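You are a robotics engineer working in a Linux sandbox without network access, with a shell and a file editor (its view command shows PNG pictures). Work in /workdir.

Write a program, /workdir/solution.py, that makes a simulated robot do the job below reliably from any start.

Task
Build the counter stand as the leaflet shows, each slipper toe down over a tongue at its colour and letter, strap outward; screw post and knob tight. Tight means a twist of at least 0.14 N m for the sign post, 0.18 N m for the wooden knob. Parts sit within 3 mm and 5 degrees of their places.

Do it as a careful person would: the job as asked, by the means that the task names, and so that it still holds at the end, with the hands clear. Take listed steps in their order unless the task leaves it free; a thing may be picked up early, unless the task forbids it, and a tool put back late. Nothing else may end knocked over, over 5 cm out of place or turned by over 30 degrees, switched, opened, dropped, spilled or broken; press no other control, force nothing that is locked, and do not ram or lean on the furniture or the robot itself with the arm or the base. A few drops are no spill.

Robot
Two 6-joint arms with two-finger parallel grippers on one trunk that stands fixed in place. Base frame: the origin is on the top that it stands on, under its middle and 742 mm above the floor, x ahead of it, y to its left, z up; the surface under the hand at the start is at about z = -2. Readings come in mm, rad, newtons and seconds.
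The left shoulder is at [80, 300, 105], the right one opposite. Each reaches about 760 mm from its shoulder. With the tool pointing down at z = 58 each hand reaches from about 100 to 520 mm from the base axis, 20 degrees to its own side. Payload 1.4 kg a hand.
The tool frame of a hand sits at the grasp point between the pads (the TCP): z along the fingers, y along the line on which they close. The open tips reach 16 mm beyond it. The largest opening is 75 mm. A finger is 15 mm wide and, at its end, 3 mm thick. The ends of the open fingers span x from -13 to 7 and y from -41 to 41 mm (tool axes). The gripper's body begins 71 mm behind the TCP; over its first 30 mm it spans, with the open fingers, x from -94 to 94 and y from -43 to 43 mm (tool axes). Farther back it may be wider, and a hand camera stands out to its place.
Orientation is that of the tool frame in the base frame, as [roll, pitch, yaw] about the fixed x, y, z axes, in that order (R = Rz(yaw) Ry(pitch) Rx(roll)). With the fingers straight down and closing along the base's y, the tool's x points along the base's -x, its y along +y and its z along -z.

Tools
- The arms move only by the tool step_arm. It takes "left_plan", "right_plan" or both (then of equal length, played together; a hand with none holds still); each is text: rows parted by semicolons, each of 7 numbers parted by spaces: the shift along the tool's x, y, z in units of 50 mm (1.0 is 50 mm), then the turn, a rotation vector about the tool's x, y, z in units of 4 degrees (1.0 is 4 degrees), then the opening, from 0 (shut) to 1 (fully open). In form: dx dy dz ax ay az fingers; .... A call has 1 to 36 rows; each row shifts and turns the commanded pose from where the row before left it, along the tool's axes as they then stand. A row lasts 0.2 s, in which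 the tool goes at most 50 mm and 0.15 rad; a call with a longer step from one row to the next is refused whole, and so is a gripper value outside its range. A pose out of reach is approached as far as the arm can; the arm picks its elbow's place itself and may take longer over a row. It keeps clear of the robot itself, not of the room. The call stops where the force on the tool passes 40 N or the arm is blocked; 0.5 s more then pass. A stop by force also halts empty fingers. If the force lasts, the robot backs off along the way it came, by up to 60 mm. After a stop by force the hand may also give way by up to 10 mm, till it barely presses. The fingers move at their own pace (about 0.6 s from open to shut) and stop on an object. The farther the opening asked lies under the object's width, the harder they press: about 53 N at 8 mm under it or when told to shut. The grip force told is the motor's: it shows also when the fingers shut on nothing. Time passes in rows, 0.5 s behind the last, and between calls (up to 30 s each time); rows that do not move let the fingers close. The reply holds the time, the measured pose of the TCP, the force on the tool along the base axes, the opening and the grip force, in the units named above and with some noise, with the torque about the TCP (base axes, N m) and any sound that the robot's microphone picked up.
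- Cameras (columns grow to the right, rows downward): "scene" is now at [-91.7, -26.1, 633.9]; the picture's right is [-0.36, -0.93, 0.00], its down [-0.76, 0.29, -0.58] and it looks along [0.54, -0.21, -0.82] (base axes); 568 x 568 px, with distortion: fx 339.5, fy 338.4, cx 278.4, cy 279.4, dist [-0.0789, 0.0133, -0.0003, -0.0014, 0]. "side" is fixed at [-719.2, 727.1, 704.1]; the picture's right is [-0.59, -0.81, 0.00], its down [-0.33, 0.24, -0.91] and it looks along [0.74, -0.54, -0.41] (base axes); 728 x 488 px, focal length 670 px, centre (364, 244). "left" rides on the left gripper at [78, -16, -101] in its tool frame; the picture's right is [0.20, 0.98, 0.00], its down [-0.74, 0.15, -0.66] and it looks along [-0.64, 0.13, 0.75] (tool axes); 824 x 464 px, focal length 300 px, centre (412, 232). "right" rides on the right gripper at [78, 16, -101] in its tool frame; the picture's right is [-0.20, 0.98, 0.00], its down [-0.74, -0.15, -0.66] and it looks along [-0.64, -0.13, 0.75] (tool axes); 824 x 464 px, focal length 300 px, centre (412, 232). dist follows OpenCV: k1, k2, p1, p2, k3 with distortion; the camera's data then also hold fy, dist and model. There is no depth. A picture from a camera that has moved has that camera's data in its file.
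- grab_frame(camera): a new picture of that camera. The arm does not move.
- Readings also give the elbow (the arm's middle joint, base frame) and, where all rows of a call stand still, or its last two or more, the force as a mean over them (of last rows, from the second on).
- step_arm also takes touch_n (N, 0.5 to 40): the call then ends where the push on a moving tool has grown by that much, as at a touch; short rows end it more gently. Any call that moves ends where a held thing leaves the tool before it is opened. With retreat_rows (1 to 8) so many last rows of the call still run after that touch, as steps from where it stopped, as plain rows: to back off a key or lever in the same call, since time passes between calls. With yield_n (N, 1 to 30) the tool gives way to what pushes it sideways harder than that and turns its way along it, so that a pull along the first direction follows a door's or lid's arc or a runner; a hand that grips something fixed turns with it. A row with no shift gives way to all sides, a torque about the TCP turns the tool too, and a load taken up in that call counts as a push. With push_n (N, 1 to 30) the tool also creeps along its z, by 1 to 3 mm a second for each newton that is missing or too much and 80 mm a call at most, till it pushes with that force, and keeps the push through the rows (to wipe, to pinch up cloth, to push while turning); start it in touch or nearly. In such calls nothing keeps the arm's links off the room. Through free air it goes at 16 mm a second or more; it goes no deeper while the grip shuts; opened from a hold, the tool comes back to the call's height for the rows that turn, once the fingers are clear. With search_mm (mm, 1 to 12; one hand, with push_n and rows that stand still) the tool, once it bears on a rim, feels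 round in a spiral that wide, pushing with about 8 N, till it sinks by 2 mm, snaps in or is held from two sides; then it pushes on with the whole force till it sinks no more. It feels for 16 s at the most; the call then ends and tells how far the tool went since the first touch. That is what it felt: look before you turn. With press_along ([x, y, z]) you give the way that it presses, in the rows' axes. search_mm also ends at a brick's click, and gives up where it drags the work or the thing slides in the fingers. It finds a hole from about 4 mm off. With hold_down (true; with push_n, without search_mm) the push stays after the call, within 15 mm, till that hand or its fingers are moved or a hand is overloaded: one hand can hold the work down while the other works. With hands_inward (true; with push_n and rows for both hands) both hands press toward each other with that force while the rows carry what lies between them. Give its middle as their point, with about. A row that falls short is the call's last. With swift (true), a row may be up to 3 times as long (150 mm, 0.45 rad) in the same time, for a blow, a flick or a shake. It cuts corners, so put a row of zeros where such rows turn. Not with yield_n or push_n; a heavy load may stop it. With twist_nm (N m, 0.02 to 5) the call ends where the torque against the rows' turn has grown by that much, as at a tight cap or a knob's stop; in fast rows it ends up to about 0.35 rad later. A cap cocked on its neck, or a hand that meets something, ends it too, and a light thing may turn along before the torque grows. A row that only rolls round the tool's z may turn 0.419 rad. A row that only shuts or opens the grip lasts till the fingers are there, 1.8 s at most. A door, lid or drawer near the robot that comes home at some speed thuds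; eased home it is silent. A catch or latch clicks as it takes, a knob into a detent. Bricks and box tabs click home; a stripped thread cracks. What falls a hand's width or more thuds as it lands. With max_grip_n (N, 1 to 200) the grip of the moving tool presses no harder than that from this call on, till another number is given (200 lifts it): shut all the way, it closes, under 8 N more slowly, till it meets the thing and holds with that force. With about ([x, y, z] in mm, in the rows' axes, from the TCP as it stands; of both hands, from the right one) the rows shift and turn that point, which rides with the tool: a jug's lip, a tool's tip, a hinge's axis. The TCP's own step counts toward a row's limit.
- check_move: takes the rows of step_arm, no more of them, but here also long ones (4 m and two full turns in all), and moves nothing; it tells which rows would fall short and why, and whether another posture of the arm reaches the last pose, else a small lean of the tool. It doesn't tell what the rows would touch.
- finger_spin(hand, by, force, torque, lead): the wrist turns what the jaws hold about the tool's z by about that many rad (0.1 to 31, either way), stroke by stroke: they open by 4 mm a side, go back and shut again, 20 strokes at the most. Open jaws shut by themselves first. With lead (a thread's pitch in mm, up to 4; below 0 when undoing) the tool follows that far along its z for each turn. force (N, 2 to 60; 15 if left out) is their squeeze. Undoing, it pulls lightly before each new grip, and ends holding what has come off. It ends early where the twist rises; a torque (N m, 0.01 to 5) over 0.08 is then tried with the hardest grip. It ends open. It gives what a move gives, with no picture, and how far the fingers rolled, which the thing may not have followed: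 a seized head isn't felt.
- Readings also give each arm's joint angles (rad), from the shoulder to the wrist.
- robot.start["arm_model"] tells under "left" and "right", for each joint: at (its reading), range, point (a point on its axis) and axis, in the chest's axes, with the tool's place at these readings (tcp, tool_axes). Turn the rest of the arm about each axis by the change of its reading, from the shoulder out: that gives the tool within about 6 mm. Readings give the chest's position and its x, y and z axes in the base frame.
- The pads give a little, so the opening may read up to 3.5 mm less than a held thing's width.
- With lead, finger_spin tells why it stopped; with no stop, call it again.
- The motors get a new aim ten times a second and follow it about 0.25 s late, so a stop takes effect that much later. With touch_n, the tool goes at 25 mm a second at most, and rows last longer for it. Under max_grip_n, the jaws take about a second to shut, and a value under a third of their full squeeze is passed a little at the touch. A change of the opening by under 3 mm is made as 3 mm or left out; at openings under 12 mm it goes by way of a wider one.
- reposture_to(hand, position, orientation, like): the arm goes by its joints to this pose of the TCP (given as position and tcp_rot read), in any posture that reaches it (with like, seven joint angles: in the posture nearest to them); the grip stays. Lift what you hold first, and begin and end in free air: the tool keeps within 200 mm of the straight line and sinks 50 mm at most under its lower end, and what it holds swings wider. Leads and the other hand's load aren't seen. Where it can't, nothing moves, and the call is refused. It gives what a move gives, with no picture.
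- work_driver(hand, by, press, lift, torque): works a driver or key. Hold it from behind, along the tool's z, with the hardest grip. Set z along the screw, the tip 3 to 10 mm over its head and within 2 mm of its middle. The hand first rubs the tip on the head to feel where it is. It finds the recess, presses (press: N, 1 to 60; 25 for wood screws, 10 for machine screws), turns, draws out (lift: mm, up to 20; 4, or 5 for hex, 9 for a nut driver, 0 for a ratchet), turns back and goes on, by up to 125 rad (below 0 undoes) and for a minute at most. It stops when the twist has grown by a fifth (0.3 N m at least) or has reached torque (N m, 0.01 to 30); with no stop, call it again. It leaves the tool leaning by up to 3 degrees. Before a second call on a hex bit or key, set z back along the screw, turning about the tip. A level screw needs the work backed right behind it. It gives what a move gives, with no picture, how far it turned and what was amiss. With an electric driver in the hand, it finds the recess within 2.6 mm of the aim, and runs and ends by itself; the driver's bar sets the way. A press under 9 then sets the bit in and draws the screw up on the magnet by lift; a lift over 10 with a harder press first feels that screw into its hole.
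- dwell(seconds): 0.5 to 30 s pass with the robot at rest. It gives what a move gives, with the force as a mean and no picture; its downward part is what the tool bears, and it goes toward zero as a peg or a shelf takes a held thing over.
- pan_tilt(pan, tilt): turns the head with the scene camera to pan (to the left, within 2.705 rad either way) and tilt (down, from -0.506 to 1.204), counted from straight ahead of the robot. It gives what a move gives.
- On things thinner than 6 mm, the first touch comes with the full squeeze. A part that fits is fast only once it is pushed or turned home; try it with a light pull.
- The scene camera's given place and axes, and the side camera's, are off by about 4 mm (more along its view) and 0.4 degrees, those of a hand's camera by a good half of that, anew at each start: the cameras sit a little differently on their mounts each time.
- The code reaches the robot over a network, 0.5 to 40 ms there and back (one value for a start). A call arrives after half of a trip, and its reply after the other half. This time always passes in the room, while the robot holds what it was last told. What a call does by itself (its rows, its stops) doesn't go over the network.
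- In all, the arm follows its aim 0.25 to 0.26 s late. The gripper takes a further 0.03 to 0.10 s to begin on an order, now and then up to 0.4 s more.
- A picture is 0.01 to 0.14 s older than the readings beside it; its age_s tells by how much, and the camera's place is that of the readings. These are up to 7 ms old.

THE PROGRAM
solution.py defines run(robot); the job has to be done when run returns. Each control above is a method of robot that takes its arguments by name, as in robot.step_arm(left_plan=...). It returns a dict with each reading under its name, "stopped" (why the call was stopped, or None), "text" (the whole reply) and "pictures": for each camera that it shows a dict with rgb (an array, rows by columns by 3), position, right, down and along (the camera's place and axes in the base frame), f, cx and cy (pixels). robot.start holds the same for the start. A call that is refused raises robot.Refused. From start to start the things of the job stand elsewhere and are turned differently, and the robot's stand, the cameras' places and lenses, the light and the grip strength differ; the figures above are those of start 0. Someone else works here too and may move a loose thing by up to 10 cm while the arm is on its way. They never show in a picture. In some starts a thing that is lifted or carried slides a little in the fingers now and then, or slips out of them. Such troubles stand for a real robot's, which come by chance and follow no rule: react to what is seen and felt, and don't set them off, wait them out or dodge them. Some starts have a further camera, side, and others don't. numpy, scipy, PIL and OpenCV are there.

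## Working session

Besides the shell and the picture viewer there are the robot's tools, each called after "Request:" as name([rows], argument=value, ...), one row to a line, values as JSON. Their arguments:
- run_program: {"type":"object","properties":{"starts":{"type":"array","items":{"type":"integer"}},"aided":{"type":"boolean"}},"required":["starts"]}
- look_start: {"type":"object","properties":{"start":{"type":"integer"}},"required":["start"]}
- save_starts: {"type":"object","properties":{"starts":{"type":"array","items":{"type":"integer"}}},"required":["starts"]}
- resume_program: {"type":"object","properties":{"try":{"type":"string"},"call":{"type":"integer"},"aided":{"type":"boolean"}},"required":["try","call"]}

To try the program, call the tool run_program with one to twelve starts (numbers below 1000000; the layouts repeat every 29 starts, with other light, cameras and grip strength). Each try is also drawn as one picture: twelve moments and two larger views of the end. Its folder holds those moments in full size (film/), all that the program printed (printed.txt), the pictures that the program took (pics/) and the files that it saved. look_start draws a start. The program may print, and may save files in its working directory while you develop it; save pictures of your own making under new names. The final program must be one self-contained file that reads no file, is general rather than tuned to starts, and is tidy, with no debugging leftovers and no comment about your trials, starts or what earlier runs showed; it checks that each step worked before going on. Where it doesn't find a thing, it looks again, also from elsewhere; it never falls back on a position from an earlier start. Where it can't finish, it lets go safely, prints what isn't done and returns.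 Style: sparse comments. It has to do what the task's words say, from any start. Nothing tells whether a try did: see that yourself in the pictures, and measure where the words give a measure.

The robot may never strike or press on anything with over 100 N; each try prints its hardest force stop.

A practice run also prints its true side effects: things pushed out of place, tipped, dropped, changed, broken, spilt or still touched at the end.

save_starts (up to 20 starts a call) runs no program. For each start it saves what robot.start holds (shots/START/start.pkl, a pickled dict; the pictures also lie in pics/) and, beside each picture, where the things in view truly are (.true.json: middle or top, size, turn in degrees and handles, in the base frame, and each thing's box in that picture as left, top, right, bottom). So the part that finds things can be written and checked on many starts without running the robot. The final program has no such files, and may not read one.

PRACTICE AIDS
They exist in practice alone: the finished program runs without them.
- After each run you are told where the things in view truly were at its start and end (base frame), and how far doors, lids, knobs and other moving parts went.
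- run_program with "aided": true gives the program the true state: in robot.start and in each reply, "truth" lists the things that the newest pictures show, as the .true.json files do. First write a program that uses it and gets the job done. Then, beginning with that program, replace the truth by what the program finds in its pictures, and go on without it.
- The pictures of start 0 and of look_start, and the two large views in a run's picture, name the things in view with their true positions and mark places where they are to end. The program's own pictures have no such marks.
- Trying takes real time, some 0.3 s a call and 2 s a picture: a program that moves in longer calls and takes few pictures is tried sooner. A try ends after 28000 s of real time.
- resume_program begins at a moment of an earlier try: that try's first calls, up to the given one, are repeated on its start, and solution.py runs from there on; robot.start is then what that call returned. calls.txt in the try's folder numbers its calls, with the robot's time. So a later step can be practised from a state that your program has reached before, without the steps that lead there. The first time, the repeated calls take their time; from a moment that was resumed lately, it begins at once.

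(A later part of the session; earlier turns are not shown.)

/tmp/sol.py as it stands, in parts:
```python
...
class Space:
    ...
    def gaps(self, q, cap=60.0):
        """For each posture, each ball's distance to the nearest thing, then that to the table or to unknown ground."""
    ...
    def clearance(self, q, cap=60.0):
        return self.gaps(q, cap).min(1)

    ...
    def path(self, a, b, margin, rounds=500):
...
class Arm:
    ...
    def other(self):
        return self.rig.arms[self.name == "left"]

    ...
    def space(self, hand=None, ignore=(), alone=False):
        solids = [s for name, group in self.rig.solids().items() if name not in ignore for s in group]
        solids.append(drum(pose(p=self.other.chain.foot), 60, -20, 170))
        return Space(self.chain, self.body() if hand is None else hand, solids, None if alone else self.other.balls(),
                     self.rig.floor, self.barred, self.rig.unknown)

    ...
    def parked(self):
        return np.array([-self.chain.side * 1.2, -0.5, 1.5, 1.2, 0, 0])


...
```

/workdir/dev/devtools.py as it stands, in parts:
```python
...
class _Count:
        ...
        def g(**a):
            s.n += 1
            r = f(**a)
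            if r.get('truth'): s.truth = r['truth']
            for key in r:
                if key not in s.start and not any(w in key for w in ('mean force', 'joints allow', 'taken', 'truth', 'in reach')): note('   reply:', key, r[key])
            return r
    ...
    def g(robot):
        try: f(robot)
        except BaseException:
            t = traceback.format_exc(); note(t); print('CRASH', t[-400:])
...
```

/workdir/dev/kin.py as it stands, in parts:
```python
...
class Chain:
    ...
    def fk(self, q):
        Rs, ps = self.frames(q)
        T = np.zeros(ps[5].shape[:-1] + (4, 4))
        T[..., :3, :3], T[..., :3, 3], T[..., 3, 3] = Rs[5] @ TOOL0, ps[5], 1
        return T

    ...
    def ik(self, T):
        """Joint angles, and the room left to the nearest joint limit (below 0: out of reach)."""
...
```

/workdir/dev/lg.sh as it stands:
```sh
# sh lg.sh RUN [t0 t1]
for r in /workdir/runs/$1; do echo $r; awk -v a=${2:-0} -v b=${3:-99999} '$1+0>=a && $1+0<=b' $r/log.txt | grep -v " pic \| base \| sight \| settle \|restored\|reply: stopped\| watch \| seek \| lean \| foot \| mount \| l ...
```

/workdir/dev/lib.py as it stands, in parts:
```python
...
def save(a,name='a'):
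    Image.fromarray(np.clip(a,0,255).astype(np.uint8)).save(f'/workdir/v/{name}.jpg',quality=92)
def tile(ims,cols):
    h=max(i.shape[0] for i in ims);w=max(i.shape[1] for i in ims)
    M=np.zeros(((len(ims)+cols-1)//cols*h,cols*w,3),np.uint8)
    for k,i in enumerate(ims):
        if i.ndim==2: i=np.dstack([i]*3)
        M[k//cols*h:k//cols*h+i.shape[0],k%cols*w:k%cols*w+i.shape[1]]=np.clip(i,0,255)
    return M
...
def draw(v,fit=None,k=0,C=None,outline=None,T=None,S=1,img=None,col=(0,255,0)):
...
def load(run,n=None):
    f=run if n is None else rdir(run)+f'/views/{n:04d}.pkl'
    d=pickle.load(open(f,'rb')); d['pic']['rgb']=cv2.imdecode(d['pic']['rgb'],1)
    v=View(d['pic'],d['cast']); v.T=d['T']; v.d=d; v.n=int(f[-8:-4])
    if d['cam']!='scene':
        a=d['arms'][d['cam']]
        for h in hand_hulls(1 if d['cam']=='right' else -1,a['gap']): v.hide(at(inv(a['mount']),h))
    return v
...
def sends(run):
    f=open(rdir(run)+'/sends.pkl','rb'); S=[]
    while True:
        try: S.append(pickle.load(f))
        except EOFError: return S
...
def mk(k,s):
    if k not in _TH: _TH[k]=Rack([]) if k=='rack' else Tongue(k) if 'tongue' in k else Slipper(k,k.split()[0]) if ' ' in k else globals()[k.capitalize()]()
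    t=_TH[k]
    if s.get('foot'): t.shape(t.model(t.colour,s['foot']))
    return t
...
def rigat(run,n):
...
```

```bash
cd /workdir/dev; sed -n '/    def release/,/^    def put_down/p' carry.py | head -70; sed -n '/    def withdraw/,/^$/p;/    def get_clear/,/^$/p;/    def travel/,/^$/p' carry.py;  sed -n '/    def park/,/^$/p;/    def goto/,/^$/p;/    def take_best/,/^$/p' arm.py
cat > q.py <<'E'
from lib import *
ims=[]
for n in (774,775,779,870):
    v=load('056_start225',n); s=v.d['things']['sign']; t=mk('sign',s)
    ims.append(draw(v,outline=t.outline,T=s['T']))
save(cv2.resize(tile(ims,2),None,fx=.75,fy=.75))
for s in sends('056_start225'):
    if 769<s['n']<780: print(s['n'],s['arm'],len(s['aims']),s['r0'],s['reading'],s['F'],s['gap'])
E
python3 q.py
```

```text
    def release(self, thing, way, gap=None):
        arm = thing.hand
        arm.let_go()
        arm.jaws(gap or min(thing.width + 10, 75))
        self.withdraw(arm, way)

    def withdraw(self, arm, way=None):
        """Back off by the planned way if there is one within reach, else by the clearest."""
        start, shares = arm.T, (0.15, 0.3, 0.6, 1, 1)
        anywhere = [shifted(start, 45 * unit(d)) for d in (-start[:3, 2], UP, *self.rig.rng.normal(size=(200, 3)))]
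        for poses in [anywhere] if way is None else [[backed(start, way, far) for far in (36, 48, 60)], anywhere]:
            q, room = arm.chain.ik(np.array([[blend(start, T, s) for s in shares] for T in poses]))
            clear = arm.space().clearance(q.reshape(-1, 6), 12).reshape(room.shape).sum(1)
            clear += arm.space(hand_balls(0)).clearance(q[:, -1], 4) / 2
            if room.min(1).max() > -0.02:
                return arm.line(poses[np.argmax(np.where(room.min(1) > -0.02, clear, -np.inf))], 12)

    def put_down(self, thing, goals=None):
    def travel(self, arm, q, onward=()):
        self.give_way(arm, q, 25)
        if not arm.space().path(arm.q, q, 20, 25):
            self.give_way(arm, q, np.inf)
        arm.goto(q, onward)

    def get_clear(self, arm):
        for _ in range(2):
            if arm.space().clearance(arm.q)[0] < 4:
                if not arm.held:
                    arm.jaws(max(arm.opening, arm.gap + 10))
                self.withdraw(arm)

    def withdraw(self, arm, way=None):
        """Back off by the planned way if there is one within reach, else by the clearest."""
        start, shares = arm.T, (0.15, 0.3, 0.6, 1, 1)
        anywhere = [shifted(start, 45 * unit(d)) for d in (-start[:3, 2], UP, *self.rig.rng.normal(size=(200, 3)))]
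        for poses in [anywhere] if way is None else [[backed(start, way, far) for far in (36, 48, 60)], anywhere]:
            q, room = arm.chain.ik(np.array([[blend(start, T, s) for s in shares] for T in poses]))
            clear = arm.space().clearance(q.reshape(-1, 6), 12).reshape(room.shape).sum(1)
            clear += arm.space(hand_balls(0)).clearance(q[:, -1], 4) / 2
            if room.min(1).max() > -0.02:
                return arm.line(poses[np.argmax(np.where(room.min(1) > -0.02, clear, -np.inf))], 12)

    def goto(self, q, onward=()):
        space = self.space()
        for margin, rounds in ((24, 100), (14, 200), (7, 400)):
            way = space.path(self.q, q, margin, rounds)
            if way and self.follow(way, onward):
                return
        raise Blocked("no clear way for the %s arm" % self.name)

    def take_best(self, q, cost, margin):
        space, order = self.space(), np.argsort(cost)[:2000]
        for i in range(0, len(order), 40):
            some = q[order[i:i + 40]]
            for goal in some[space.clearance(some) > margin][:1]:
                way = space.path(self.q, goal, min(margin, 22), 80)
                if way and self.follow(way):
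                    return True
        return False

    def park(self, postures=()):
        """Fold up and outward, leaning farther out where the other arm would come near in these postures."""
        q, space = self.parked() + np.outer([0, 0.4, 0.75], [0, 1, -1, 0, 0, 0]), self.space()
        space.other = self.other.balls(np.vstack([self.other.q, np.reshape(postures, (-1, 6))]))
        q = q[np.argmax(space.clearance(q, 30))]
        if travel(self.q, q) > 30:
            self.goto(q)

    def parked(self):
        return np.array([-self.chain.side * 1.2, -0.5, 1.5, 1.2, 0, 0])

770 right 12 [ 1.42  0.61  1.4  -0.59 -1.29 -1.65] [ 1.43  0.64  1.46 -0.66 -1.29 -1.64] [ 0.3 -0.9  0.5] 49.6
771 right 12 [ 1.43  0.64  1.46 -0.66 -1.29 -1.64] [ 1.42  0.64  1.48 -0.7  -1.29 -1.65] [-0.1  0.3 -2.8] 49.6
772 right 0 [ 1.42  0.64  1.48 -0.7  -1.29 -1.65] [ 1.42  0.64  1.47 -0.69 -1.29 -1.64] [-0.9  1.  -2.8] 59.6
773 right 8 [ 1.42  0.64  1.47 -0.69 -1.29 -1.64] [ 1.51  0.57  1.45 -0.58 -1.38 -1.66] [ 1.4  0.9 -4.2] 59.6
778 right 44 [ 1.51  0.57  1.45 -0.58 -1.38 -1.66] [ 0.62  0.61  1.2  -0.02  1.4   1.82] [-2.9 -1.4 -0.5] 59.6
```

View /workdir/v/a.jpg

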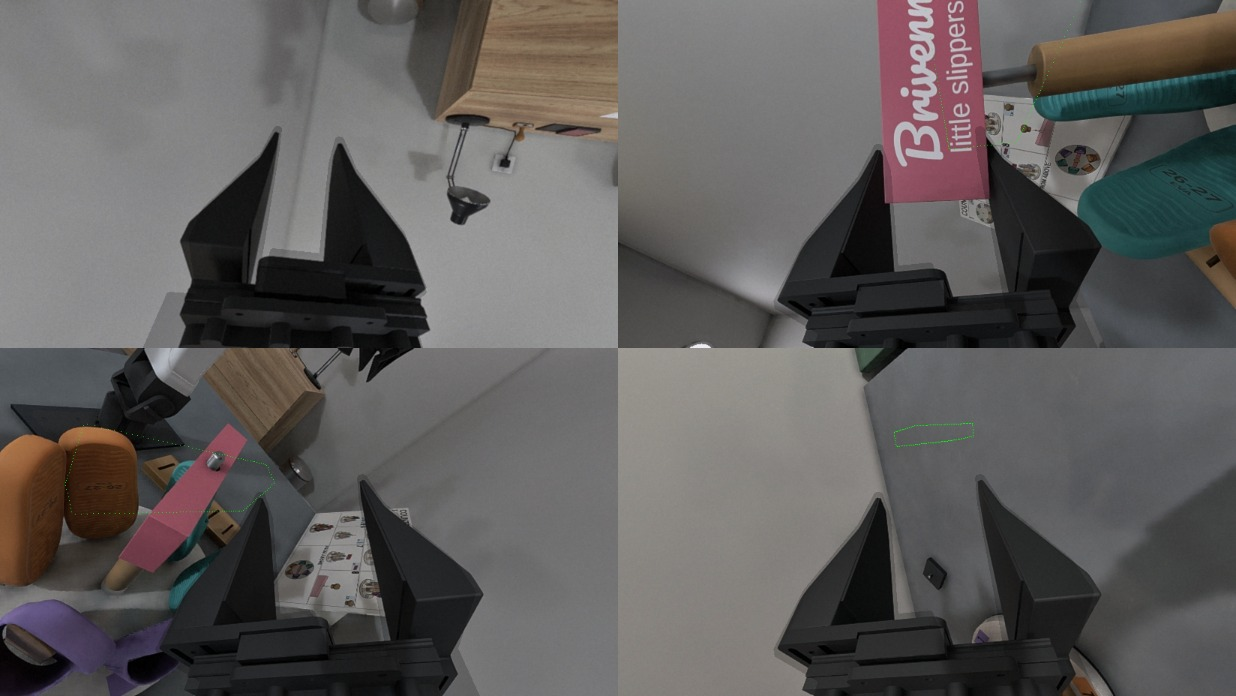

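```bash
cd /workdir/dev; sed -n '1,112p' carry.py
```

```text
# Taking a part, passing it from hand to hand where the grip does not suit its place, and watching it.

STEADY, LOOSE = (0.6, 0.2, 0.6, 0.4, 1.5, 0.4), (2, 1, 2, 1.5, 3, 1.5)


class Goal:
    """A pose on the stand, reached straight down from rise above it, with room for a clockwise twist there."""

    def __init__(self, base, T, rise, cost, twist):
        self.base, self.local, self.rise, self.cost, self.twist = base, inv(base()) @ T, rise, cost, twist

    @property
    def T(self):
        return self.base() @ self.local


def offset(thing, T):
    return at(inv(T), thing.place[:3, 3])


def opening(width):
    return min(width + (12 if width < 10 else 16), 75)


def backed(W, way, far):
    """Tool poses drawn back along the fingers (way 0), straight up (1), or between the two."""
    d = way * UP - (1 - way) * W[..., :3, 2]
    out = W.copy()
    out[..., :3, 3] += far * d / (np.linalg.norm(d, axis=-1, keepdims=True) + 1e-9)
    return out


def price(arm, thing, W, widths, rise, lenient=0):
    """Cost of each tool pose for taking or leaving the thing there, and the best way to back off."""
    best, ways = np.full(len(W), np.inf), np.zeros(len(W))
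    for way in (0, 0.5, 1):
        q, room = arm.chain.ik(np.stack([W, backed(W, 1, rise / 2), backed(W, 1, rise), backed(W, way, 36)], 1))
        room, clear = room.min(1) + 0.012 * min(lenient, 2), np.zeros(len(W))
        todo = (room > 0.01) & np.isinf(best) & (way == 0 or thing.name != "post")
        for width in np.unique(widths[todo]):
            i = np.flatnonzero(todo & (widths == width))
            space = arm.space(hand_balls(min(width + 10, 75), 7), [thing.name], True)
            gaps = space.gaps(q[i].reshape(-1, 6), 25).reshape(len(i), 4, 2, -1)
            gaps[:, :, 1, -2 * len(FINGER_BALLS):] = 8 + 8 * (gaps[:, :, 1, -2 * len(FINGER_BALLS):] - 8)
            clear[i] = gaps.min((1, 2, 3)) + lenient
        ok = todo & (clear > 8)
        best[ok] = 0.12 / (room[ok] + 0.03) + 5 / (clear[ok] - 5.5) + 0.3 * way + 2 * np.maximum(q[ok, 0, 1] - 0.7, 0)
        ways[ok] = way
    return best, ways


class Carrier(Scout):
    HANDOVER = 3.0

    def goal(self, T, rise, cost=0.0, twist=0.0):
        return Goal(self.rig.cal.base, T, rise, cost, twist)

    def place_costs(self, arm, thing, G, widths, goals, lenient=0):
        W = np.concatenate([goal.T @ G for goal in goals])
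        rise, widths = np.repeat([goal.rise for goal in goals], len(G))[:, None], np.tile(widths, len(goals))
        cost, ways = price(arm, thing, W, widths, rise, lenient)
        for share, forfeit in ((0.5, np.inf), (1, 3), (1.5, 1), (2, 0.5)) if goals[0].twist else ():
            ok = np.isfinite(cost)
            W = np.concatenate([goal.T @ pose(rz(-goal.twist * share)) @ G for goal in goals])
            cost[ok] += np.where(np.isinf(price(arm, thing, W[ok], widths[ok], 0, lenient)[0]), forfeit, 0)
        return cost.reshape(len(goals), -1) + [[goal.cost] for goal in goals], ways.reshape(len(goals), -1)

    def sharing(self, thing, G, width):
        """Cost of each of the thing's grasps for a second hand, while one holds it by G."""
        if not hasattr(thing, "hands"):
            hands = [np.vstack([hand_balls(opening(w)), PALM_BALLS - [0, 0, 40, 0]]) for w in thing.widths]
            thing.hands = np.array([at(g, h[:, :3]) for g, h in zip(thing.grasps, hands)]), hands[0][:, 3]
        first = hand_balls(opening(width))
        facing = thing.grasps[:, :3, 2] @ G[:3, 2]
        cost, i = np.full(len(facing), np.inf), np.flatnonzero((facing < 0.5) & (thing.costs < MAKESHIFT))
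        clear = ball_gaps(thing.hands[0][i], thing.hands[1], at(G, first[:, :3]), first[:, 3]).min((1, 2), initial=40)
        cost[i] = np.where(clear > 9, 8 / np.maximum(clear - 5, 1) + np.maximum(facing[i], 0) * 3, np.inf)
        return cost + self.HANDOVER

    def values(self, thing, goals, depth):
        """For each arm and grasp, the cost of getting the thing to a goal with at most depth handovers."""
        some, like = thing.kinds
        values = [self.place_costs(arm, thing, thing.grasps[some], thing.widths[some], goals)[0].min(0)[like] + thing.costs
                  for arm in self.rig.arms]
        if depth and not hasattr(type(thing), "pairs"):
            type(thing).pairs = np.array([self.sharing(thing, G, w) for G, w in zip(thing.grasps, thing.widths)])
        for _ in range(depth):
            values = [np.minimum(values[k], (thing.pairs + values[1 - k]).min(1) + thing.costs) for k in (0, 1)]
        return values

    def bring(self, thing, goals):
        """Get the thing into a hand that can set it at one of the goals; gives that goal and the way to back off."""
        for _ in range(12):
            if not thing.hand:
                self.take(thing, goals)
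                continue
            cost, ways = self.place_costs(thing.hand, thing, inv(thing.grip)[None], np.array([thing.width]), goals)
            k = int(cost.argmin())
            note("bring", thing.name, thing.hand.name, cost.min())
            if cost.min() < 6 or not self.hand_over(thing, goals, cost.min()):
                if np.isfinite(cost.min()):
                    return goals[k], ways[k, 0]
                self.put_down(thing, goals)
        raise Trouble("no way to bring the %s to its place" % thing.name)

    def holds(self, thing):
        """The tool's poses for the thing's grasps; on a fallen thing they are shallower where the table is in the way."""
        W = thing.T @ thing.grasps
        if thing.fallen:
            W = np.array([above(T, width, self.level(thing, T[:3, 3]), UP, 8) for T, width in zip(W, thing.widths)])
        return W
```

```bash
cd /workdir/dev; cat q6.py | head -30; sed -n '60,162p' plan.py; sed -n '/    def follow/,/^$/p;/    def space/,/^$/p;/    def solids/,/^$/p' arm.py; sed -n '866,876p' ../runs/056_start225/calls.txt
```

```text
from lib import *
for n in sys.argv[3:]:
  rig,job=rigat(sys.argv[1],int(n)); sl=rig.things[sys.argv[2]]; k=PLACES.index((sl.colour,sl.foot))
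  goals = [job.goal(job.hanging(k, early) @ pose(p=[0, -82, -20]), 114 - early, early / 10) for early in (0, 15, 30, 45, 57)]
  print(len(sl.grasps), at(inv(rig.cal.base())@sl.T,[[0,-58,9],[0,45,16]]))
  for c in (0,2,4,6):
    sl.cramped=c; t=time.time(); tot,ways=job.pick_costs(sl,goals); k,g=np.unravel_index(tot.argmin(),tot.shape)
    print(c,job.rise(sl),np.isfinite(tot).sum(1),tot.min(),k,g,sl.grasps[g][:3,3],sl.grasps[g][:3,1],(sl.T@sl.grasps[g])[:3,2],sl.widths[g],'%.1f'%(time.time()-t))
def hand_balls(gap, trim=0.0):
    finger = FINGER_BALLS + [0, gap / 2, 0, 0]
    finger[:-1, 3] -= trim
    return np.vstack([PALM_BALLS, finger, finger * [1, -1, 1, 1]])


def arm_balls(chain, q, hand):
    Rs, ps = chain.frames(q)
    parts = [(Rs[j], ps[j], b) for j, b in ARM_BALLS.items()] + [(Rs[5] @ TOOL0, ps[5], hand)]
    P = np.concatenate([b[:, :3] @ np.swapaxes(R, -1, -2) + p[..., None, :] for R, p, b in parts], -2)
    return P, np.concatenate([b[:, 3] for _, _, b in parts])


def wary(r):
    """The radii of an arm's balls toward the other arm, from whose wrist the robot keeps well away."""
    return r + 20 * (np.arange(len(r)) == 14)


class Space:
    """What one arm, with what it holds, has to keep clear of."""
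    rng = np.random.default_rng(0)

    def __init__(self, chain, hand, solids, other, floor, barred, unknown):
        self.chain, self.hand, self.solids, self.other, self.floor, self.barred = chain, hand, solids, other, floor, barred
        self.column, self.unknown = drum(pose(p=chain.foot), 70, -20, 150), unknown
        self.middles = np.array([s[0][:3, 3] for s in solids])
        self.sizes = np.array([[np.linalg.norm(s[1])] for s in solids])

    def gaps(self, q, cap=60.0):
        """For each posture, each ball's distance to the nearest thing, then that to the table or to unknown ground."""
        P, r = arm_balls(self.chain, np.atleast_2d(q), self.hand)
        d = np.full(P.shape[:2], float(cap))
        flat, radii, best = P.reshape(-1, 3), np.tile(r, len(P)), d.reshape(-1)
        lo, hi = (flat - radii[:, None]).min(0) - cap, (flat + radii[:, None]).max(0) + cap
        for k in np.flatnonzero(((self.middles + self.sizes > lo) & (self.middles - self.sizes < hi)).all(1)):
            off = flat - self.middles[k]
            near = np.flatnonzero(np.einsum("ij,ij->i", off, off) < (self.sizes[k] + radii + cap) ** 2)
            if len(near):
                best[near] = np.minimum(best[near], solid_distance(self.solids[k], flat[near]) - radii[near])
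        n = len(self.hand)
        own = (np.linalg.norm(P[:, -n:, None] - P[:, None, :5], axis=-1) - r[:5]).min(2)
        d[:, -n:] = np.minimum(d[:, -n:], np.minimum(own, solid_distance(self.column, P[:, -n:])) - r[-n:])
        if self.other is not None:
            d = np.minimum(d, ball_gaps(P, wary(r), *self.other).min(2) - 6)
        for posture in self.barred:
            d[:, 0] = np.minimum(d[:, 0], travel(q, posture) ** 2 / 150)
        return np.hstack([d, np.min([P[..., 2] - self.floor, *(solid_distance(s, P) for s in self.unknown)], 0) - r])

    def clearance(self, q, cap=60.0):
        return self.gaps(q, cap).min(1)

    def free(self, a, b, margin, ends):
        q = np.linspace(a, b, int(travel(a, b) / 9) + 2)
        need = np.repeat([margin, 2.5 * margin], len(ends[0][1]) // 2)
        for end, has in ends:
            need = np.minimum(need, has - 1 + 0.12 * travel(q, end)[:, None])
        return all((self.gaps(q[k::4], margin + 1) >= need[k::4]).all() for k in range(min(4, len(q))))

    def path(self, a, b, margin, rounds=500):
        ends = [(q, self.gaps(q)[0]) for q in (a, b)]
        if self.free(a, b, margin, ends):
            return [a, b]
        trees = [([a], [-1]), ([b], [-1])]
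        lo = np.maximum(np.minimum(a, b) - [0.7, 0.9, 0.9, 1.0, 0.7, 0.7], self.chain.lo + 0.03)
        hi = np.minimum(np.maximum(a, b) + [0.7, 0.3, 0.7, 0.7, 0.7, 0.7], self.chain.hi - 0.03)

        def grow(tree, goal, steps):
            nodes, parents = tree
            k = int(np.argmin(travel(np.array(nodes), goal)))
            for _ in range(steps):
                far = travel(nodes[k], goal)
                q = nodes[k] + (goal - nodes[k]) * min(1, 90 / max(far, 1e-6))
                if self.chain.ik(self.chain.fk(q))[1] < 0 or not self.free(nodes[k], q, margin, ends):
                    break
                nodes.append(q)
                parents.append(k)
                k = len(nodes) - 1
                if far <= 90:
                    return k, True
            return k, False

        def branch(tree, k):
            return [] if k < 0 else branch(tree, tree[1][k]) + [tree[0][k]]

        for i in range(rounds):
            one, two = trees[i % 2], trees[1 - i % 2]
            k, _ = grow(one, self.rng.uniform(lo, hi), 3)
            m, met = grow(two, one[0][k], 40)
            if met:
                way = branch(one, k) + branch(two, m)[::-1]
                return self.shorten(way[::-1] if i % 2 else way, margin, ends)
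        return None

    def shorten(self, way, margin, ends):
        out, i = [way[0]], 0
        while i < len(way) - 1:
            i = next((j for j in range(len(way) - 1, i + 1, -1) if self.free(way[i], way[j], margin, ends)), i + 1)
            out.append(way[i])
        return out


def travel(a, b):
    return np.linalg.norm((a - b) * [480, 450, 380, 240, 180, 110], axis=-1)
    def space(self, hand=None, ignore=(), alone=False):
        solids = [s for name, group in self.rig.solids().items() if name not in ignore for s in group]
        solids.append(drum(pose(p=self.other.chain.foot), 60, -20, 170))
        return Space(self.chain, self.body() if hand is None else hand, solids, None if alone else self.other.balls(),
                     self.rig.floor, self.barred, self.rig.unknown)

    def follow(self, way, onward=()):
        qs, pace = [], 34 if self.held else 44
        for a, b in zip(way, way[1:]):
            Ts = self.chain.fk(np.linspace(a, b, 7))
            length = 6 * max(max(d, t * 320) for d, t in map(apart, Ts, Ts[1:]))
            qs += [a + (b - a) * s for s in eased(max(length, travel(a, b) / 2), pace)]
        if not self.allowed(qs + list(onward)):
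            return False
        if self.send(self.aims_for(qs)):
            raise Trouble("the %s arm was stopped on its way" % self.name)
        self.learn()
        return True

    def solids(self):
        out = dict(self.fixed, base=[drum(self.cal.base(), BASE_R, -BASE_H, 0)])
        out.update({name: t.solids(t.T) for name, t in self.things.items() if t.T is not None and not t.hand})
        return out

866 1657.9 s step_arm
867 1657.9 s grab_frame
868 1658.7 s check_move
869 1663.0 s step_arm
870 1663.1 s grab_frame
871 1665.4 s pan_tilt
872 1665.4 s grab_frame
873 1667.6 s pan_tilt
874 1667.6 s grab_frame
875 1669.8 s pan_tilt
876 1669.9 s grab_frame
```

```bash
cd /workdir/dev; cat > q.py <<'E'
from lib import *
rig,job=rigat('056_start225',870)
a=rig.arms[1]; print(a.name,a.q,a.chain.lo,a.chain.hi,a.chain.ik(a.chain.fk(a.q)),a.barred,rig.unknown, a.other.q)
sp=a.space(); g=sp.gaps(a.q)[0]; print(g.min(),g.argmin(),len(g))
q=a.parked(); print(sp.clearance(q))
for m,r in ((24,100),(14,200),(7,400)):
    t=time.time(); print(sp.path(a.q,q,m,r),time.time()-t)
E
python3 q.py; cat kin.py | sed -n '1,70p'
```

```text
right [ 0.94 -0.36  1.95  1.48 -0.83 -0.54] [-2.58 -1.5   0.49 -1.44 -1.5  -2.02] [2.53 2.05 2.97 1.53 1.53 2.06] (array([ 0.94, -0.36,  1.95,  1.48, -0.83, -0.54]), array(0.05)) [] [] [ 2.08 -0.39  1.68  1.44 -0.48  1.86]
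4.578893376987978 0 128
[4.88]
None 0.11678147315979004
None 0.2330491542816162
None 0.44552016258239746
# Kinematics. Joints are counted alike for both arms: yaw, shoulder, elbow, wrist pitch, wrist yaw, roll.

TOOL0 = np.array([[0, 0, 1], [0, 1, 0], [-1, 0, 0.0]])
LINKS = np.array([[20, 0, 105], [0, 0, 264], [245, 0, 60], [74, 0, 0], [0, 0, 0], [166.3, 0, -44]], float)
AXIS = (2, 1, 1, 1, 2, 0)
ZERO = np.array([0, 0, np.pi / 2, 0, 0, 0])


def spin(k, a):
    R = np.zeros(a.shape + (3, 3))
    i, j = (k + 1) % 3, (k + 2) % 3
    R[..., k, k] = 1
    R[..., i, i] = R[..., j, j] = np.cos(a)
    R[..., j, i] = np.sin(a)
    R[..., i, j] = -R[..., j, i]
    return R


class Chain:
    def __init__(self, name):
        self.side = 1 if name == "right" else -1
        self.foot = np.array([60.0, -300.0 * self.side, 0.0])
        self.stance = pose(p=self.foot)
        self.lo = np.array([-2.58, -1.535, 0.3, -1.535, -1.535, -2.059])
        self.hi = np.array([2.58, 2.059, 3.0, 1.535, 1.535, 2.059])

    def frames(self, q):
        """Axes of each link and place of its far end; q may be a stack of postures."""
        q = np.asarray(q, float) - ZERO
        R, p, Rs, ps = self.stance[:3, :3], self.stance[:3, 3], [], []
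        for j in range(6):
            R = R @ spin(AXIS[j], q[..., j])
            p = p + R @ LINKS[j]
            Rs.append(R)
            ps.append(p)
        return Rs, ps

    def fk(self, q):
        Rs, ps = self.frames(q)
        T = np.zeros(ps[5].shape[:-1] + (4, 4))
        T[..., :3, :3], T[..., :3, 3], T[..., 3, 3] = Rs[5] @ TOOL0, ps[5], 1
        return T

    def jac(self, q):
        Rs, ps = self.frames(q)
        roots = [self.foot] + ps[:5]
        return np.array([np.r_[cross(Rs[j][:, AXIS[j]], ps[5] - roots[j]), Rs[j][:, AXIS[j]]] for j in range(6)]).T

    def ik(self, T):
        """Joint angles, and the room left to the nearest joint limit (below 0: out of reach)."""
        T = inv(self.stance) @ T
        R = T[..., :3, :3] @ TOOL0.T
        w = T[..., :3, 3] - R @ LINKS[5]
        yaw, r = np.arctan2(w[..., 1], w[..., 0]), np.hypot(w[..., 0], w[..., 1])
        R = spin(2, -yaw) @ R
        swing = np.arcsin(np.clip(R[..., 1, 0], -1, 1))
        pitch = np.arctan2(-R[..., 2, 0], R[..., 0, 0])
        roll = np.arctan2(-R[..., 1, 2], R[..., 1, 1])
        x, z = r - 20 - 74 * np.cos(pitch), w[..., 2] - 105 + 74 * np.sin(pitch)
        d, a, b = np.hypot(x, z), 264.0, np.hypot(245, 60)
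        c = (d * d - a * a - b * b) / (2 * a * b)
        bend = np.arccos(np.clip(c, -1, 1))
        q2 = np.arctan2(x, z) - np.arctan2(b * np.sin(bend), a + b * np.cos(bend))
        q3 = bend + np.arctan2(60, 245)
        q = np.stack([yaw, q2, q3, wrap(pitch + np.pi / 2 - q2 - q3), swing, roll], -1)
        room = np.minimum(self.room(q), (r - 60) / 200)
        return q, np.where(np.abs(c) > 1, np.minimum(room, 1 - np.abs(c)), room)

    def room(self, q):
        return np.minimum(q - self.lo, self.hi - q).min(-1)
```

```bash
cd /workdir/dev; sed -n '1,22p' plan.py; sed -n '1,107p' scout.py; sed -n '/^def joint_agreement/,/^$/p' see.py; sed -n '/^class Sign/,/^class /p' parts.py; sed -n '/^class View/,/^class Fit/p' vis.py
```

```text
# Collision model and path search. The arm is a set of balls; things are boxes and upright drums.

def balls(a, b, r, n, r2=None):
    return np.column_stack([np.linspace(a, b, n), np.linspace(r, r if r2 is None else r2, n)])


def box(T, half):
    return T, np.array(half, float), False


def drum(T, radius, z0, z1):
    return T @ pose(p=[0, 0, (z0 + z1) / 2]), np.array([radius, radius, (z1 - z0) / 2]), True


def solid_distance(solid, P):
    T, half, round_ = solid
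    d = np.abs((P - T[:3, 3]) @ T[:3, :3])
    if round_:
        d = np.stack([np.hypot(d[..., 0], d[..., 1]) - half[0], d[..., 2] - half[2]], -1)
    else:
        d = d - half
    out = np.maximum(d, 0)
# Finding the things: roughly with the head's camera, then closely with a hand's.

class Scout:
    def __init__(self, rig):
        self.rig = rig

    def scene(self, pan, tilt=0.85):
        rig = self.rig
        rig.call("pan_tilt", pan=float(pan), tilt=float(tilt))
        pic = rig.robot.grab_frame(camera="scene")["pictures"]["scene"]
        view = View(pic)
        view.T = rig.head @ view.told
        view.arm, view.balls = None, tuple(map(np.concatenate, zip(*(arm.balls() for arm in rig.arms))))
        rig.record(view, pic, None)  # DEV
        return view

    def level(self, thing, p):
        rig, rack = self.rig, self.rig.things["rack"]
        on_rack = not rack.seats and rack.T is not None and (np.abs(at(inv(rack.T), p)[:2]) < [25, 115]).all()
        return rig.floor + BASE_H * (np.hypot(*at(inv(rig.cal.base()), p)[:2]) < BASE_R) + 22 * (on_rack and thing is not rack)

    def evidence(self, view, thing):
        """For each pixel, how much it speaks for or against the thing; other things and the robot tell nothing."""
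        rig, known = self.rig, view.hidden.astype(np.uint8)
        others = [t for t in rig.things.values() if t.T is not None and not t.lost and t is not thing]
        hulls = [at(t.place, P) for t in others if t not in thing.seats for _, P in t.pieces[:3]]
        hulls += [at(rig.cal.base(), patch(k, 94, 118, 24, 5)[0]) for k in range(6) if thing.colour in (PLACES[k][0], "wood")]
        for C in (at(inv(view.T), P) for P in hulls):
            view.hide(C, 2, known)
        C, radii = at(inv(view.T), view.balls[0]), view.balls[1]
        for uv, c, r in zip(view.pixels(C), C, radii):
            if c[2] > 60 and np.abs(uv).max() < 2000:
                cv2.circle(known, uv.astype(int).tolist(), int(view.f[0] * r / c[2]), 1, -1)
        spots = view.on_level(np.mgrid[0:view.w:8, 0:view.h:8].T, rig.floor + 20)
        far = np.min([np.linalg.norm(spots - arm.chain.foot, axis=1) for arm in rig.arms], 0)
        near = far < 800 + 1.6 * thing.points[:, 2].max()
        near = 1 if thing.hand else cv2.resize(near.reshape(-(-view.h // 8), -1).astype(np.float32), (view.w, view.h))
        return np.where(known, 0, 2 * view.map(thing.colour) * near - 1).astype(np.float32)

    def seek(self, thing, view, around=None):
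        """The best fit of the thing anywhere in the picture, or within around of its last place; None if it isn't there."""
        evidence, tried, fits = self.evidence(view, thing), [], []
        if around:
            half = around + np.ptp(thing.points, axis=0).max() / 2
            uv = view.project(at(thing.T, thing.middle) + corners([-half] * 3, [half] * 3))
            (u0, v0), (u1, v1) = np.clip([uv.min(0), uv.max(0)], 0, 9999).astype(int)
            window, evidence = evidence[v0:v1, u0:u1], np.minimum(evidence, 0)
            evidence[v0:v1, u0:u1] = window
        taken = [at(t.T, t.middle) for t in self.loose()
                 if t.colour == thing.colour and t.rough and not t.lost and t is not thing]
        spread = [8, 8, 6, 10, 10, 8] if thing.fallen else [6, 6, 1, 0.1, 0.1, 8]
        rests = thing.rests if thing.fallen else thing.rests[:1]
        for _, T in guesses(view, thing, evidence, rests, lambda p: self.level(thing, p)):
            middle = at(T, thing.middle)
            if around and np.linalg.norm(middle - at(thing.T, thing.middle)) > around:
                continue
            if any(np.linalg.norm(middle - p) < 55 for p in taken):
                continue
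            if around and thing.seats and apart(T, thing.T)[1] > np.pi / 2:
                continue
            new = all(far > 20 or turn > 0.6 for far, turn in (apart(T, S) for S in tried))
            if new and len(tried) < (12 if thing.fallen else 4):
                tried.append(T)
                fit = self.rig.fit(thing, view, T, variance(spread, thing.level_axes(T)), 8 if view.arm else 3)
                fit.value = agreement(view, thing, fit.T, evidence)[0] * fit.share
                fits.append(fit)
        note("  seek", thing.name, *("%.2f/%.2f" % (f.value, f.share) for f in fits))
        return max((fit for fit in fits if fit.share > 0.55 and fit.value > 0.18), key=lambda fit: fit.value, default=None)

    def put(self, thing, T):
        thing.T, thing.lost = T, False
        for tongue, seat in thing.seats.items():
            tongue.T, tongue.lost = T @ seat, False
        if isinstance(thing, Post) and not thing.fallen:
            self.rig.fixed["block"] = [drum(T, 36, -14, 0)]

    def locate(self, thing, views, around=None):
        fits = [(fit, view) for view in views for fit in [self.seek(thing, view, around)] if fit]
        if fits:
            fit, view = max(fits, key=lambda f: f[0].value)
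            self.put(thing, fit.T)
            thing.rough = not view.arm or fit.value < 0.4 or np.linalg.norm(at(fit.T, thing.middle) - view.T[:3, 3]) > 430
            if not thing.rough:
                self.study(thing, view)
        return bool(fits)

    def study(self, thing, view):
        """What only shows from close by: a slipper's foot, the lean of each tongue, the top of a fallen sign."""
        rig = self.rig
        if isinstance(thing, Slipper) and not thing.fallen:
            fits = {}
            for foot in "RL":
                thing.wear(foot)
                fits[foot] = rig.fit(thing, view, thing.T, variance([3, 3, 1.5, 0.3, 0.3, 3]))
            thing.rightness += fits["R"].sharp - fits["L"].sharp
            thing.wear("R" if thing.rightness > 0 else "L")
            thing.T = rig.fit(thing, view, thing.T, variance([3, 3, 0.5, 0.1, 0.1, 3])).T
            note("foot", thing.name, fits["R"].sharp, fits["L"].sharp, thing.T[:3, 3], view.T[:3, 3] - thing.T[:3, 3])
        for tongue, seat in thing.seats.items():
            upright = thing.T @ pose(p=[0, 40 * np.floor(seat[1, 3] / 40) + 20, 5])
            prior = variance([0.5, 1.2, 0.3, 0.7, 0.2, 0.3])
            fits = [rig.fit(tongue, view, upright @ pose(rx(lean * DEG), [0, 0.15 * lean, 0]), prior, 4)
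                    for lean in (-3, 0, 3)]
            tongue.T = max(fits, key=lambda fit: fit.met).T
            note("lean", tongue.name, *(fit.share for fit in fits), untwist(inv(upright) @ tongue.T) * [1, 1, 1, 57, 57, 57])
        if thing.seats:
            thing.fill({tongue: inv(thing.T) @ tongue.T for tongue in thing.seats})
def joint_agreement(thing, T, clues):
    return sum(agreement(view, thing, T, evidence)[0] for view, evidence in clues)

class Sign(Thing):
    weight = 0.5
    play = [0.5, 0.5, 3, 0.5, 0.5, 4], np.eye(4)
    rests = [np.eye(4), pose(rx(90 * DEG), 10 * UP), pose(ry(90 * DEG), 60 * UP)]

    def __init__(self):
        grasps = []
        for x in (-40, 0, 40):
            grasps += fan([x, 0, 34], [0, 1, 0], -UP, range(-180, 180, 10), 20, abs(x) / 80)
            grasps += fan([x, 0, 25], UP, [0, 1, 0], range(0, 360, 15), 50, 1)
            for up in (np.array([0, s, 0.0]) for s in (1, -1)):
                grasps += [(above(G, 50, -10, up), 50, 1.5) for G, _, _ in fan([x, 0, 25], UP, -up, range(-70, 71, 10), 50)]
            for skew in (-40, -20, 20, 40):
                grasps += fan([x, 0, 42], polar((90 + skew) * DEG), -UP, range(-70, 71, 20), 20 + abs(skew),
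                              MAKESHIFT + abs(skew) / 10)
        cloud = np.vstack([balls([-49, 0, z], [49, 0, z], 17, 6) for z in (12, 38)])
        super().__init__("sign", "pink", [("pink", corners([-60, -10, 0], [60, 10, 50]))],
                         [box(pose(p=[0, 0, 25]), [60, 10, 25])], cloud, grasps)

    def gripped(self, G, width):
        if abs(G[1, 1]) < 0.5:
            return np.eye(4), width
        return pose(rz(np.arctan(-G[0, 1] / G[1, 1])), G[:3, 3]) @ pose(p=-G[:3, 3]), 20


class Knob(Thing):
class View:
    def __init__(self, pic, cast=None):
        rgb = np.asarray(pic["rgb"])
        self.rgb = rgb * np.exp(-(colour_cast(rgb) if cast is None else cast)).astype(np.float32)
        self.h, self.w = rgb.shape[:2]
        self.f = np.array([pic["f"], pic.get("fy", pic["f"])], float)
        self.c = np.array([pic["cx"], pic["cy"]], float) - 0.5
        self.dist = np.array(pic.get("dist", np.zeros(5)), float)
        self.told = self.T = pose(axes(pic["along"], np.array(pic["down"], float)), pic["position"])
        self.hidden = np.zeros((self.h, self.w), bool)
        self.soft = cv2.GaussianBlur(self.rgb, (0, 0), 0.7)
        self.hsv = cv2.cvtColor(cv2.GaussianBlur(self.rgb, (0, 0), 0.9), cv2.COLOR_RGB2HSV)
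        self.maps = {}

    def map(self, name):
        """How much each pixel looks like the named colour."""
        if name not in self.maps:
            h, s, v = np.moveaxis(self.hsv, -1, 0)
            if name in ("dark", "light"):
                m = np.log(self.soft.mean(2) + 8) * (1.5 if name == "light" else -1.5)
            else:
                hue, width, sat = HUES[name]
                m = ramp(np.abs((h - hue + 180) % 360 - 180), width * 1.3, width * 0.7)
                m = m * ramp(s, sat * 0.7, sat * 1.3) * ramp(v, 10, 24)
            self.maps[name] = m.astype(np.float32)
        return self.maps[name]

    def pixels(self, P):
        z = np.maximum(P[..., 2], 5.0)
        x, y = P[..., 0] / z, P[..., 1] / z
        if self.dist.any():
            k1, k2, p1, p2, k3 = self.dist
            r = np.minimum(x * x + y * y, 3.0)
            x, y = x * k + 2 * p1 * x * y + p2 * (r + 2 * x * x), y * k + 2 * p2 * x * y + p1 * (r + 2 * y * y)
        return np.stack([x, y], -1) * self.f + self.c

    def project(self, P):
        return self.pixels(at(inv(self.T), P))

    def rays(self, uv):
        xy = (np.asarray(uv, float).reshape(-1, 2) - self.c) / self.f
        if self.dist.any():
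            xy = cv2.undistortPoints(xy[:, None], np.eye(3), self.dist)[:, 0]
        return np.column_stack([xy, np.ones(len(xy))]) @ self.T[:3, :3].T

    def on_level(self, uv, z):
        d = self.rays(uv)
        return self.T[:3, 3] + d * ((z - self.T[2, 3]) / np.minimum(d[:, 2:], -1e-3))

    def shows(self, uv, edge=2):
        u, v = uv[..., 0], uv[..., 1]
        ok = (u >= edge) & (u < self.w - 1 - edge) & (v >= edge) & (v < self.h - 1 - edge)
        return ok & ~self.hidden[np.where(ok, v + 0.5, 0).astype(int), np.where(ok, u + 0.5, 0).astype(int)]

    def hide(self, P, grow=3, mask=None):
        """Leave out what lies behind the convex hull of these points (camera frame)."""
        if (P[:, 2] > 20).any():
            mask = self.hidden.view(np.uint8) if mask is None else mask
            hull = cv2.convexHull(np.clip(self.pixels(P), -4000, 4000).round().astype(np.int32))
            cv2.fillConvexPoly(mask, hull, 1)
            cv2.polylines(mask, [hull], True, 1, 2 * grow)


def match_edges(view, M, outline, reach):
    """Seek the picture's edge across each outline point. M places the model in the camera frame."""
    found, shown = [], 0
    steps = np.arange(-np.ceil(reach) - 3, np.ceil(reach) + 3.1, 0.5)
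    for colour, P, along, out in outline(inv(M)[:3, 3]):
        C = at(M, P)
        uv = view.pixels(C)
        t = view.pixels(C + 0.2 * along @ M[:3, :3].T) - uv
        t /= np.linalg.norm(t, axis=1, keepdims=True) + 1e-9
        n = t[:, ::-1] * [1, -1]
        n *= np.where(((view.pixels(C + 0.2 * out @ M[:3, :3].T) - uv) * n).sum(1) < 0, -1, 1)[:, None]
        keep = view.shows(uv) & (C[:, 2] > 20)
        if not keep.any():
            continue
        P, uv, t, n = P[keep], uv[keep], t[keep], n[keep]
        shown += len(P)
        line = uv[:, None] + steps[:, None] * n[:, None]
        rgb = sum(sample(view.soft, line + k * t[:, None]) for k in (-1, 0, 1)) / 3
        like = sample(view.map(colour), line)
        slope = np.linalg.norm(rgb[:, 6:-4] - rgb[:, 4:-6], axis=2)
        drop = np.clip(like[:, 1:-9] - like[:, 9:-1], 0, 1)[:, 1:-1]
        a, b, c = slope[:, :-2], slope[:, 1:-1], slope[:, 2:]
        s = steps[6:-6]
        score = np.sqrt(b) * drop * (drop > 0.15) * (b >= a) * (b > c) * np.exp(-0.7 * (s / reach) ** 2)
        k, i = score.argmax(1), np.arange(len(P))
        a, b, c = a[i, k], b[i, k], c[i, k]
        hit = uv + n * (s[k] + 0.25 * (a - c) / np.minimum(a - 2 * b + c, -1e-6))[:, None]
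        ok = (score[i, k] > 0.3) & view.shows(hit)
        found.append((P[ok], hit[ok], n[ok]))
    if not found:
        return np.zeros((0, 3)), np.zeros((0, 2)), np.zeros((0, 2)), 0
    return (*map(np.vstack, zip(*found)), shown)


def twist(x):
    return pose(rot(x[3:6]), x[:3])


def untwist(T):
    return np.r_[T[:3, 3], rotvec(T[:3, :3])]


def variance(spread, pivot=np.eye(4)):
    """Covariance of a pose that is unsure by spread (mm, degrees) along and about the axes of pivot."""
    J = np.array([untwist(pivot @ twist(d) @ inv(pivot)) for d in np.eye(6) * 1e-5]).T / 1e-5
    return J @ np.diag(np.square(np.multiply(spread, [1, 1, 1, DEG, DEG, DEG]))) @ J.T


class Fit:
```

```bash
cd /workdir/dev; sh lg.sh 056_start224 1465 1600 | grep -v "CHECKPOINT.*[0-9]\ $"; sh lg.sh 056_start229 1365 1500 | grep -v "CHECKPOINT.*[0-9]\ $"; sh lg.sh 056_start222 1090 1140; sh lg.sh 056_start224 545 590; awk '$1+0>=1126 && $1+0<=1148' ../runs/056_start225/log.txt | cut -c1-130
```

```text
/workdir/runs/056_start224
1471.4 MOUNTED post [1.5 -0.9 -0.4 -0.0 -0.0 -0.2]
1471.4 CHECKPOINT 740 the sign cpu 174
1472.9 TAKE sign left grasp 215 [0.0 0.0 34.0] [0.17 0.00 -0.98] 20 cost 5.63 0.00 16.00
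1488.3 closed 19.80 20 50.10 [0.95 0.42 -0.19] [1.4 0.0 0.9 -0.2 0.3 0.2]
1490.1 PASS sign to right 474 [40.0 0.0 25.0] [-0.97 -0.26 0.00] 50 5.28 6.94
1494.0 left stopped in row 5 the held thing left the tool
1494.0 TROUBLE the sign slipped out of the fingers
1502.5 sign text 0.27 0.35
1508.8 DESYNC right [-60.3 1.9 3.9 -5.3 44.4 -18.8] 5.05 0.03
1512.0 TAKE sign left grasp 218 [0.0 0.0 34.0] [-0.17 0.00 -0.98] 20 cost 5.61 0.00 16.00
1525.2 closed 19.80 20 49.70 [1.5 -1.0 -0.4] [0.3 0.2 2.0 0.0 0.0 0.1]
1526.9 PASS sign to right 71 [-40.0 0.0 25.0] [0.97 0.26 0.00] 50 5.26 6.68
1544.8 closed 49.40 50 50.20 [0.5 1.2 -0.4] [0.5 -0.4 1.1 -0.0 0.2 -0.0]
1566.2 feel 1 4
1580.3 seat 0 [-0.5 0.3 -13.2] [0.0 -1.3 0.0]
1580.3 seated? [-0.4 0.4 -13.3]
1580.3 sign down [-0.4 0.4 45.7] [0.0 -1.3 0.0]
1583.9 sign down [0.6 0.3 23.9] [-0.2 -0.9 -1.6]
1586.8 sign down [0.9 -1.0 3.2] [-0.9 -0.3 -2.0]
1589.8 sign down [1.3 0.2 -0.5] [-0.9 0.9 -2.8]
1593.3 MOUNTED sign [-0.29 0.28 0.52 0.06 -0.02 -0.16]
1593.3 sign off -1.15 0.00
1593.3 CHECKPOINT 812 the knob cpu 192
1594.7 TAKE knob left grasp 547 [0.0 0.0 27.0] [0.73 0.20 -0.66] 32 cost 4.65 0.00 16.00
/workdir/runs/056_start229
1366.6 right stopped in row 4 the torque grew by the amount asked
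1366.6 stroke 3.65 0.19 stopped in row 4  0.90 23.40 [0.11 0.05 -0.06] [-1.4 -0.4 -3.0]
1372.5 MOUNTED post [-0.24 0.20 0.13 0.01 -0.01 -0.00]
1372.5 CHECKPOINT 724 the sign cpu 115
1373.8 TAKE sign right grasp 43 [-40.0 0.0 34.0] [-0.64 0.00 -0.77] 20 cost 3.89 0.00 16.00
1388.7 closed 19.40 20 49.50 [2.5 -0.7 -1.4] [-0.23 -0.83 0.53 0.33 -0.04 -0.14]
1392.4 right stopped in row 4 the held thing left the tool
1392.4 TROUBLE the sign slipped out of the fingers
1409.3 TUMBLED sign 3 0.83 [177.0 139.1 -3.0] [0.00 0.01 1.00]
1409.3 sign text 0.28 0.35
1422.4 TAKE sign right grasp 227 [0.0 0.0 34.0] [-0.77 0.00 -0.64] 20 cost 3.13 0.00 16.00
1435.1 closed 19.40 20 49.70 [0.3 0.6 -2.5] [-2.6 0.8 -0.5 -0.3 -0.7 0.1]
1451.3 feel 1 4
1461.0 seat 0 [-0.1 -0.1 -6.6] [0.2 1.6 3.2]
1461.0 seated? [-0.1 -0.3 -6.2]
1461.0 sign down [-0.1 -0.3 52.8] [0.2 1.6 3.2]
1464.5 sign down [0.9 0.3 30.3] [0.50 -0.80 -1.00]
1467.4 sign down [0.4 0.1 8.0] [2.5 0.5 2.0]
1470.5 sign down [0.3 0.1 -1.4] [2.2 1.7 3.4]
1473.7 MOUNTED sign [0.41 0.24 0.37 0.08 0.08 -0.12]
1473.7 sign off -61.11 0.00
1487.6 closed 19.40 20 50.50 [-1.0 -0.3 -2.0] [-1.2 0.2 0.2 0.1 -0.3 0.2]
1495.7 MOUNTED sign [-0.05 -0.17 -0.24 0.00 0.02 -0.00]
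1495.7 sign off -0.27 0.16
1495.7 CHECKPOINT 796 the knob cpu 134
1497.0 TAKE knob right grasp 499 [0.0 0.0 27.0] [-0.20 -0.73 -0.66] 32 cost 6.03 0.50 16.00
/workdir/runs/056_start222
1094.5 DESYNC right [25.8 7.5 8.5 -11.7 -12.3 17.7] 4.65 0.02
1115.2 closed 40.20 54.00 6.40 [1.9 -0.7 -2.6] [1.5 -1.4 0.5 0.3 0.2 0.1]
1124.0 CHECKPOINT 605 
1124.0 TROUBLE no clear way for the left arm
/workdir/runs/056_start224
 550.0 TAKE tongue 5 left grasp 88 [0.0 0.0 93.0] [0.00 0.94 -0.34] 36 cost 2.42 0.00 28.00
 557.2 TAKE tongue 5 left grasp 76 [0.0 0.0 93.0] [0.00 0.17 -0.98] 36 cost 2.43 0.00 28.00
 564.1 TAKE tongue 5 left grasp 129 [0.0 0.0 72.0] [-0.17 0.00 -0.98] 4 cost 2.49 0.00 28.00
 574.7 CHECKPOINT 302 
 574.7 TROUBLE no clear way for the left arm
1126.9   pic 617 right the post
1126.9   pic 618 left the post
1126.9   base right False 0 0.00 [0.00 0.00 0.00 0.00 0.00 0.00 0.00] 0.94
1126.9   base left False 0 0.00 [0.00 0.00 0.00 0.00 0.00 0.00 0.00] 0.94
1126.9   sight post right True 53 0.76 21 [-2.0 0.6 0.2 0.5 0.5 -0.1 0.1] 0.51
1126.9   sight post left False 0 0.00 6 [0.00 0.00 0.00 0.00 0.00 0.00 0.00] 0.51
1126.9 SLID post [0.35 -0.04 -0.42 0.02 -0.31 0.07] 0.27 0.27
1133.8   pic 620 right the post
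1133.8   pic 621 left the post
1133.8   base right False 0 0.00 [0.00 0.00 0.00 0.00 0.00 0.00 0.00] 0.51
1133.8   base left False 0 0.00 [0.00 0.00 0.00 0.00 0.00 0.00 0.00] 0.51
1133.8   sight post right True 41 0.72 9 [-0.02 -0.08 -0.02 -0.00 -0.01 -0.01 0.04] 0.05
1133.8   sight post left False 0 0.00 6 [0.00 0.00 0.00 0.00 0.00 0.00 0.00] 0.05
1133.8 feel 1 4
1137.7    settle [1.00 -1.00 1.00 -1.00 -1.00 1.00] [1.5 -1.3 6.8 -7.3 -1.7 -3.7] [7.4 -28.4 8.0 -21.2 -5.6 4.8] [-1.0 -0.9 1.2]
1139.8    settle [1.00 -1.00 1.00 -1.00 -1.00 1.00] [-0.0 0.8 -3.8 0.0 3.3 0.7] [7.6 -27.6 3.3 -21.2 -2.3 5.5] [0.2 -1.2 -1.2]
1142.0    settle [1.00 -1.00 1.00 -1.00 -1.00 1.00] [-0.0 -8.3 12.5 -9.0 -4.8 3.6] [8.6 -37.4 18.2 -30.3 -8.5 8.9] [-0.55 0.83 -0.
1144.1    settle [1.00 -1.00 1.00 -1.00 -1.00 1.00] [-0.5 2.6 -1.6 -2.7 5.2 1.6] [6.6 -30.3 11.5 -29.3 -1.3 9.0] [0.5 -1.4 -0.0]
1147.2 seat 0 [2.6 1.9 -6.0] [4.8 6.3 1.5]
1147.2   pic 628 right the post
1147.2   pic 629 left the post
1147.2   base right False 0 0.00 [0.00 0.00 0.00 0.00 0.00 0.00 0.00] 0.05
1147.2   base left False 0 0.00 [0.00 0.00 0.00 0.00 0.00 0.00 0.00] 0.05
1147.2   sight post right False 9 0.73 9 [-0.65 -0.62 0.12 -0.14 0.19 -0.01 0.04] 0.05
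1147.2   sight post left False 0 0.00 6 [0.00 0.00 0.00 0.00 0.00 0.00 0.00] 0.05
1147.2 SLID post [-0.06 -0.21 -0.17 0.07 0.40 -0.13] 0.11 0.11
1147.2 CHECKPOINT 629 
1147.2 TROUBLE the post is not in the hand as expectedgrep: warning: stray \ before white space
grep: warning: stray \ before white space
```

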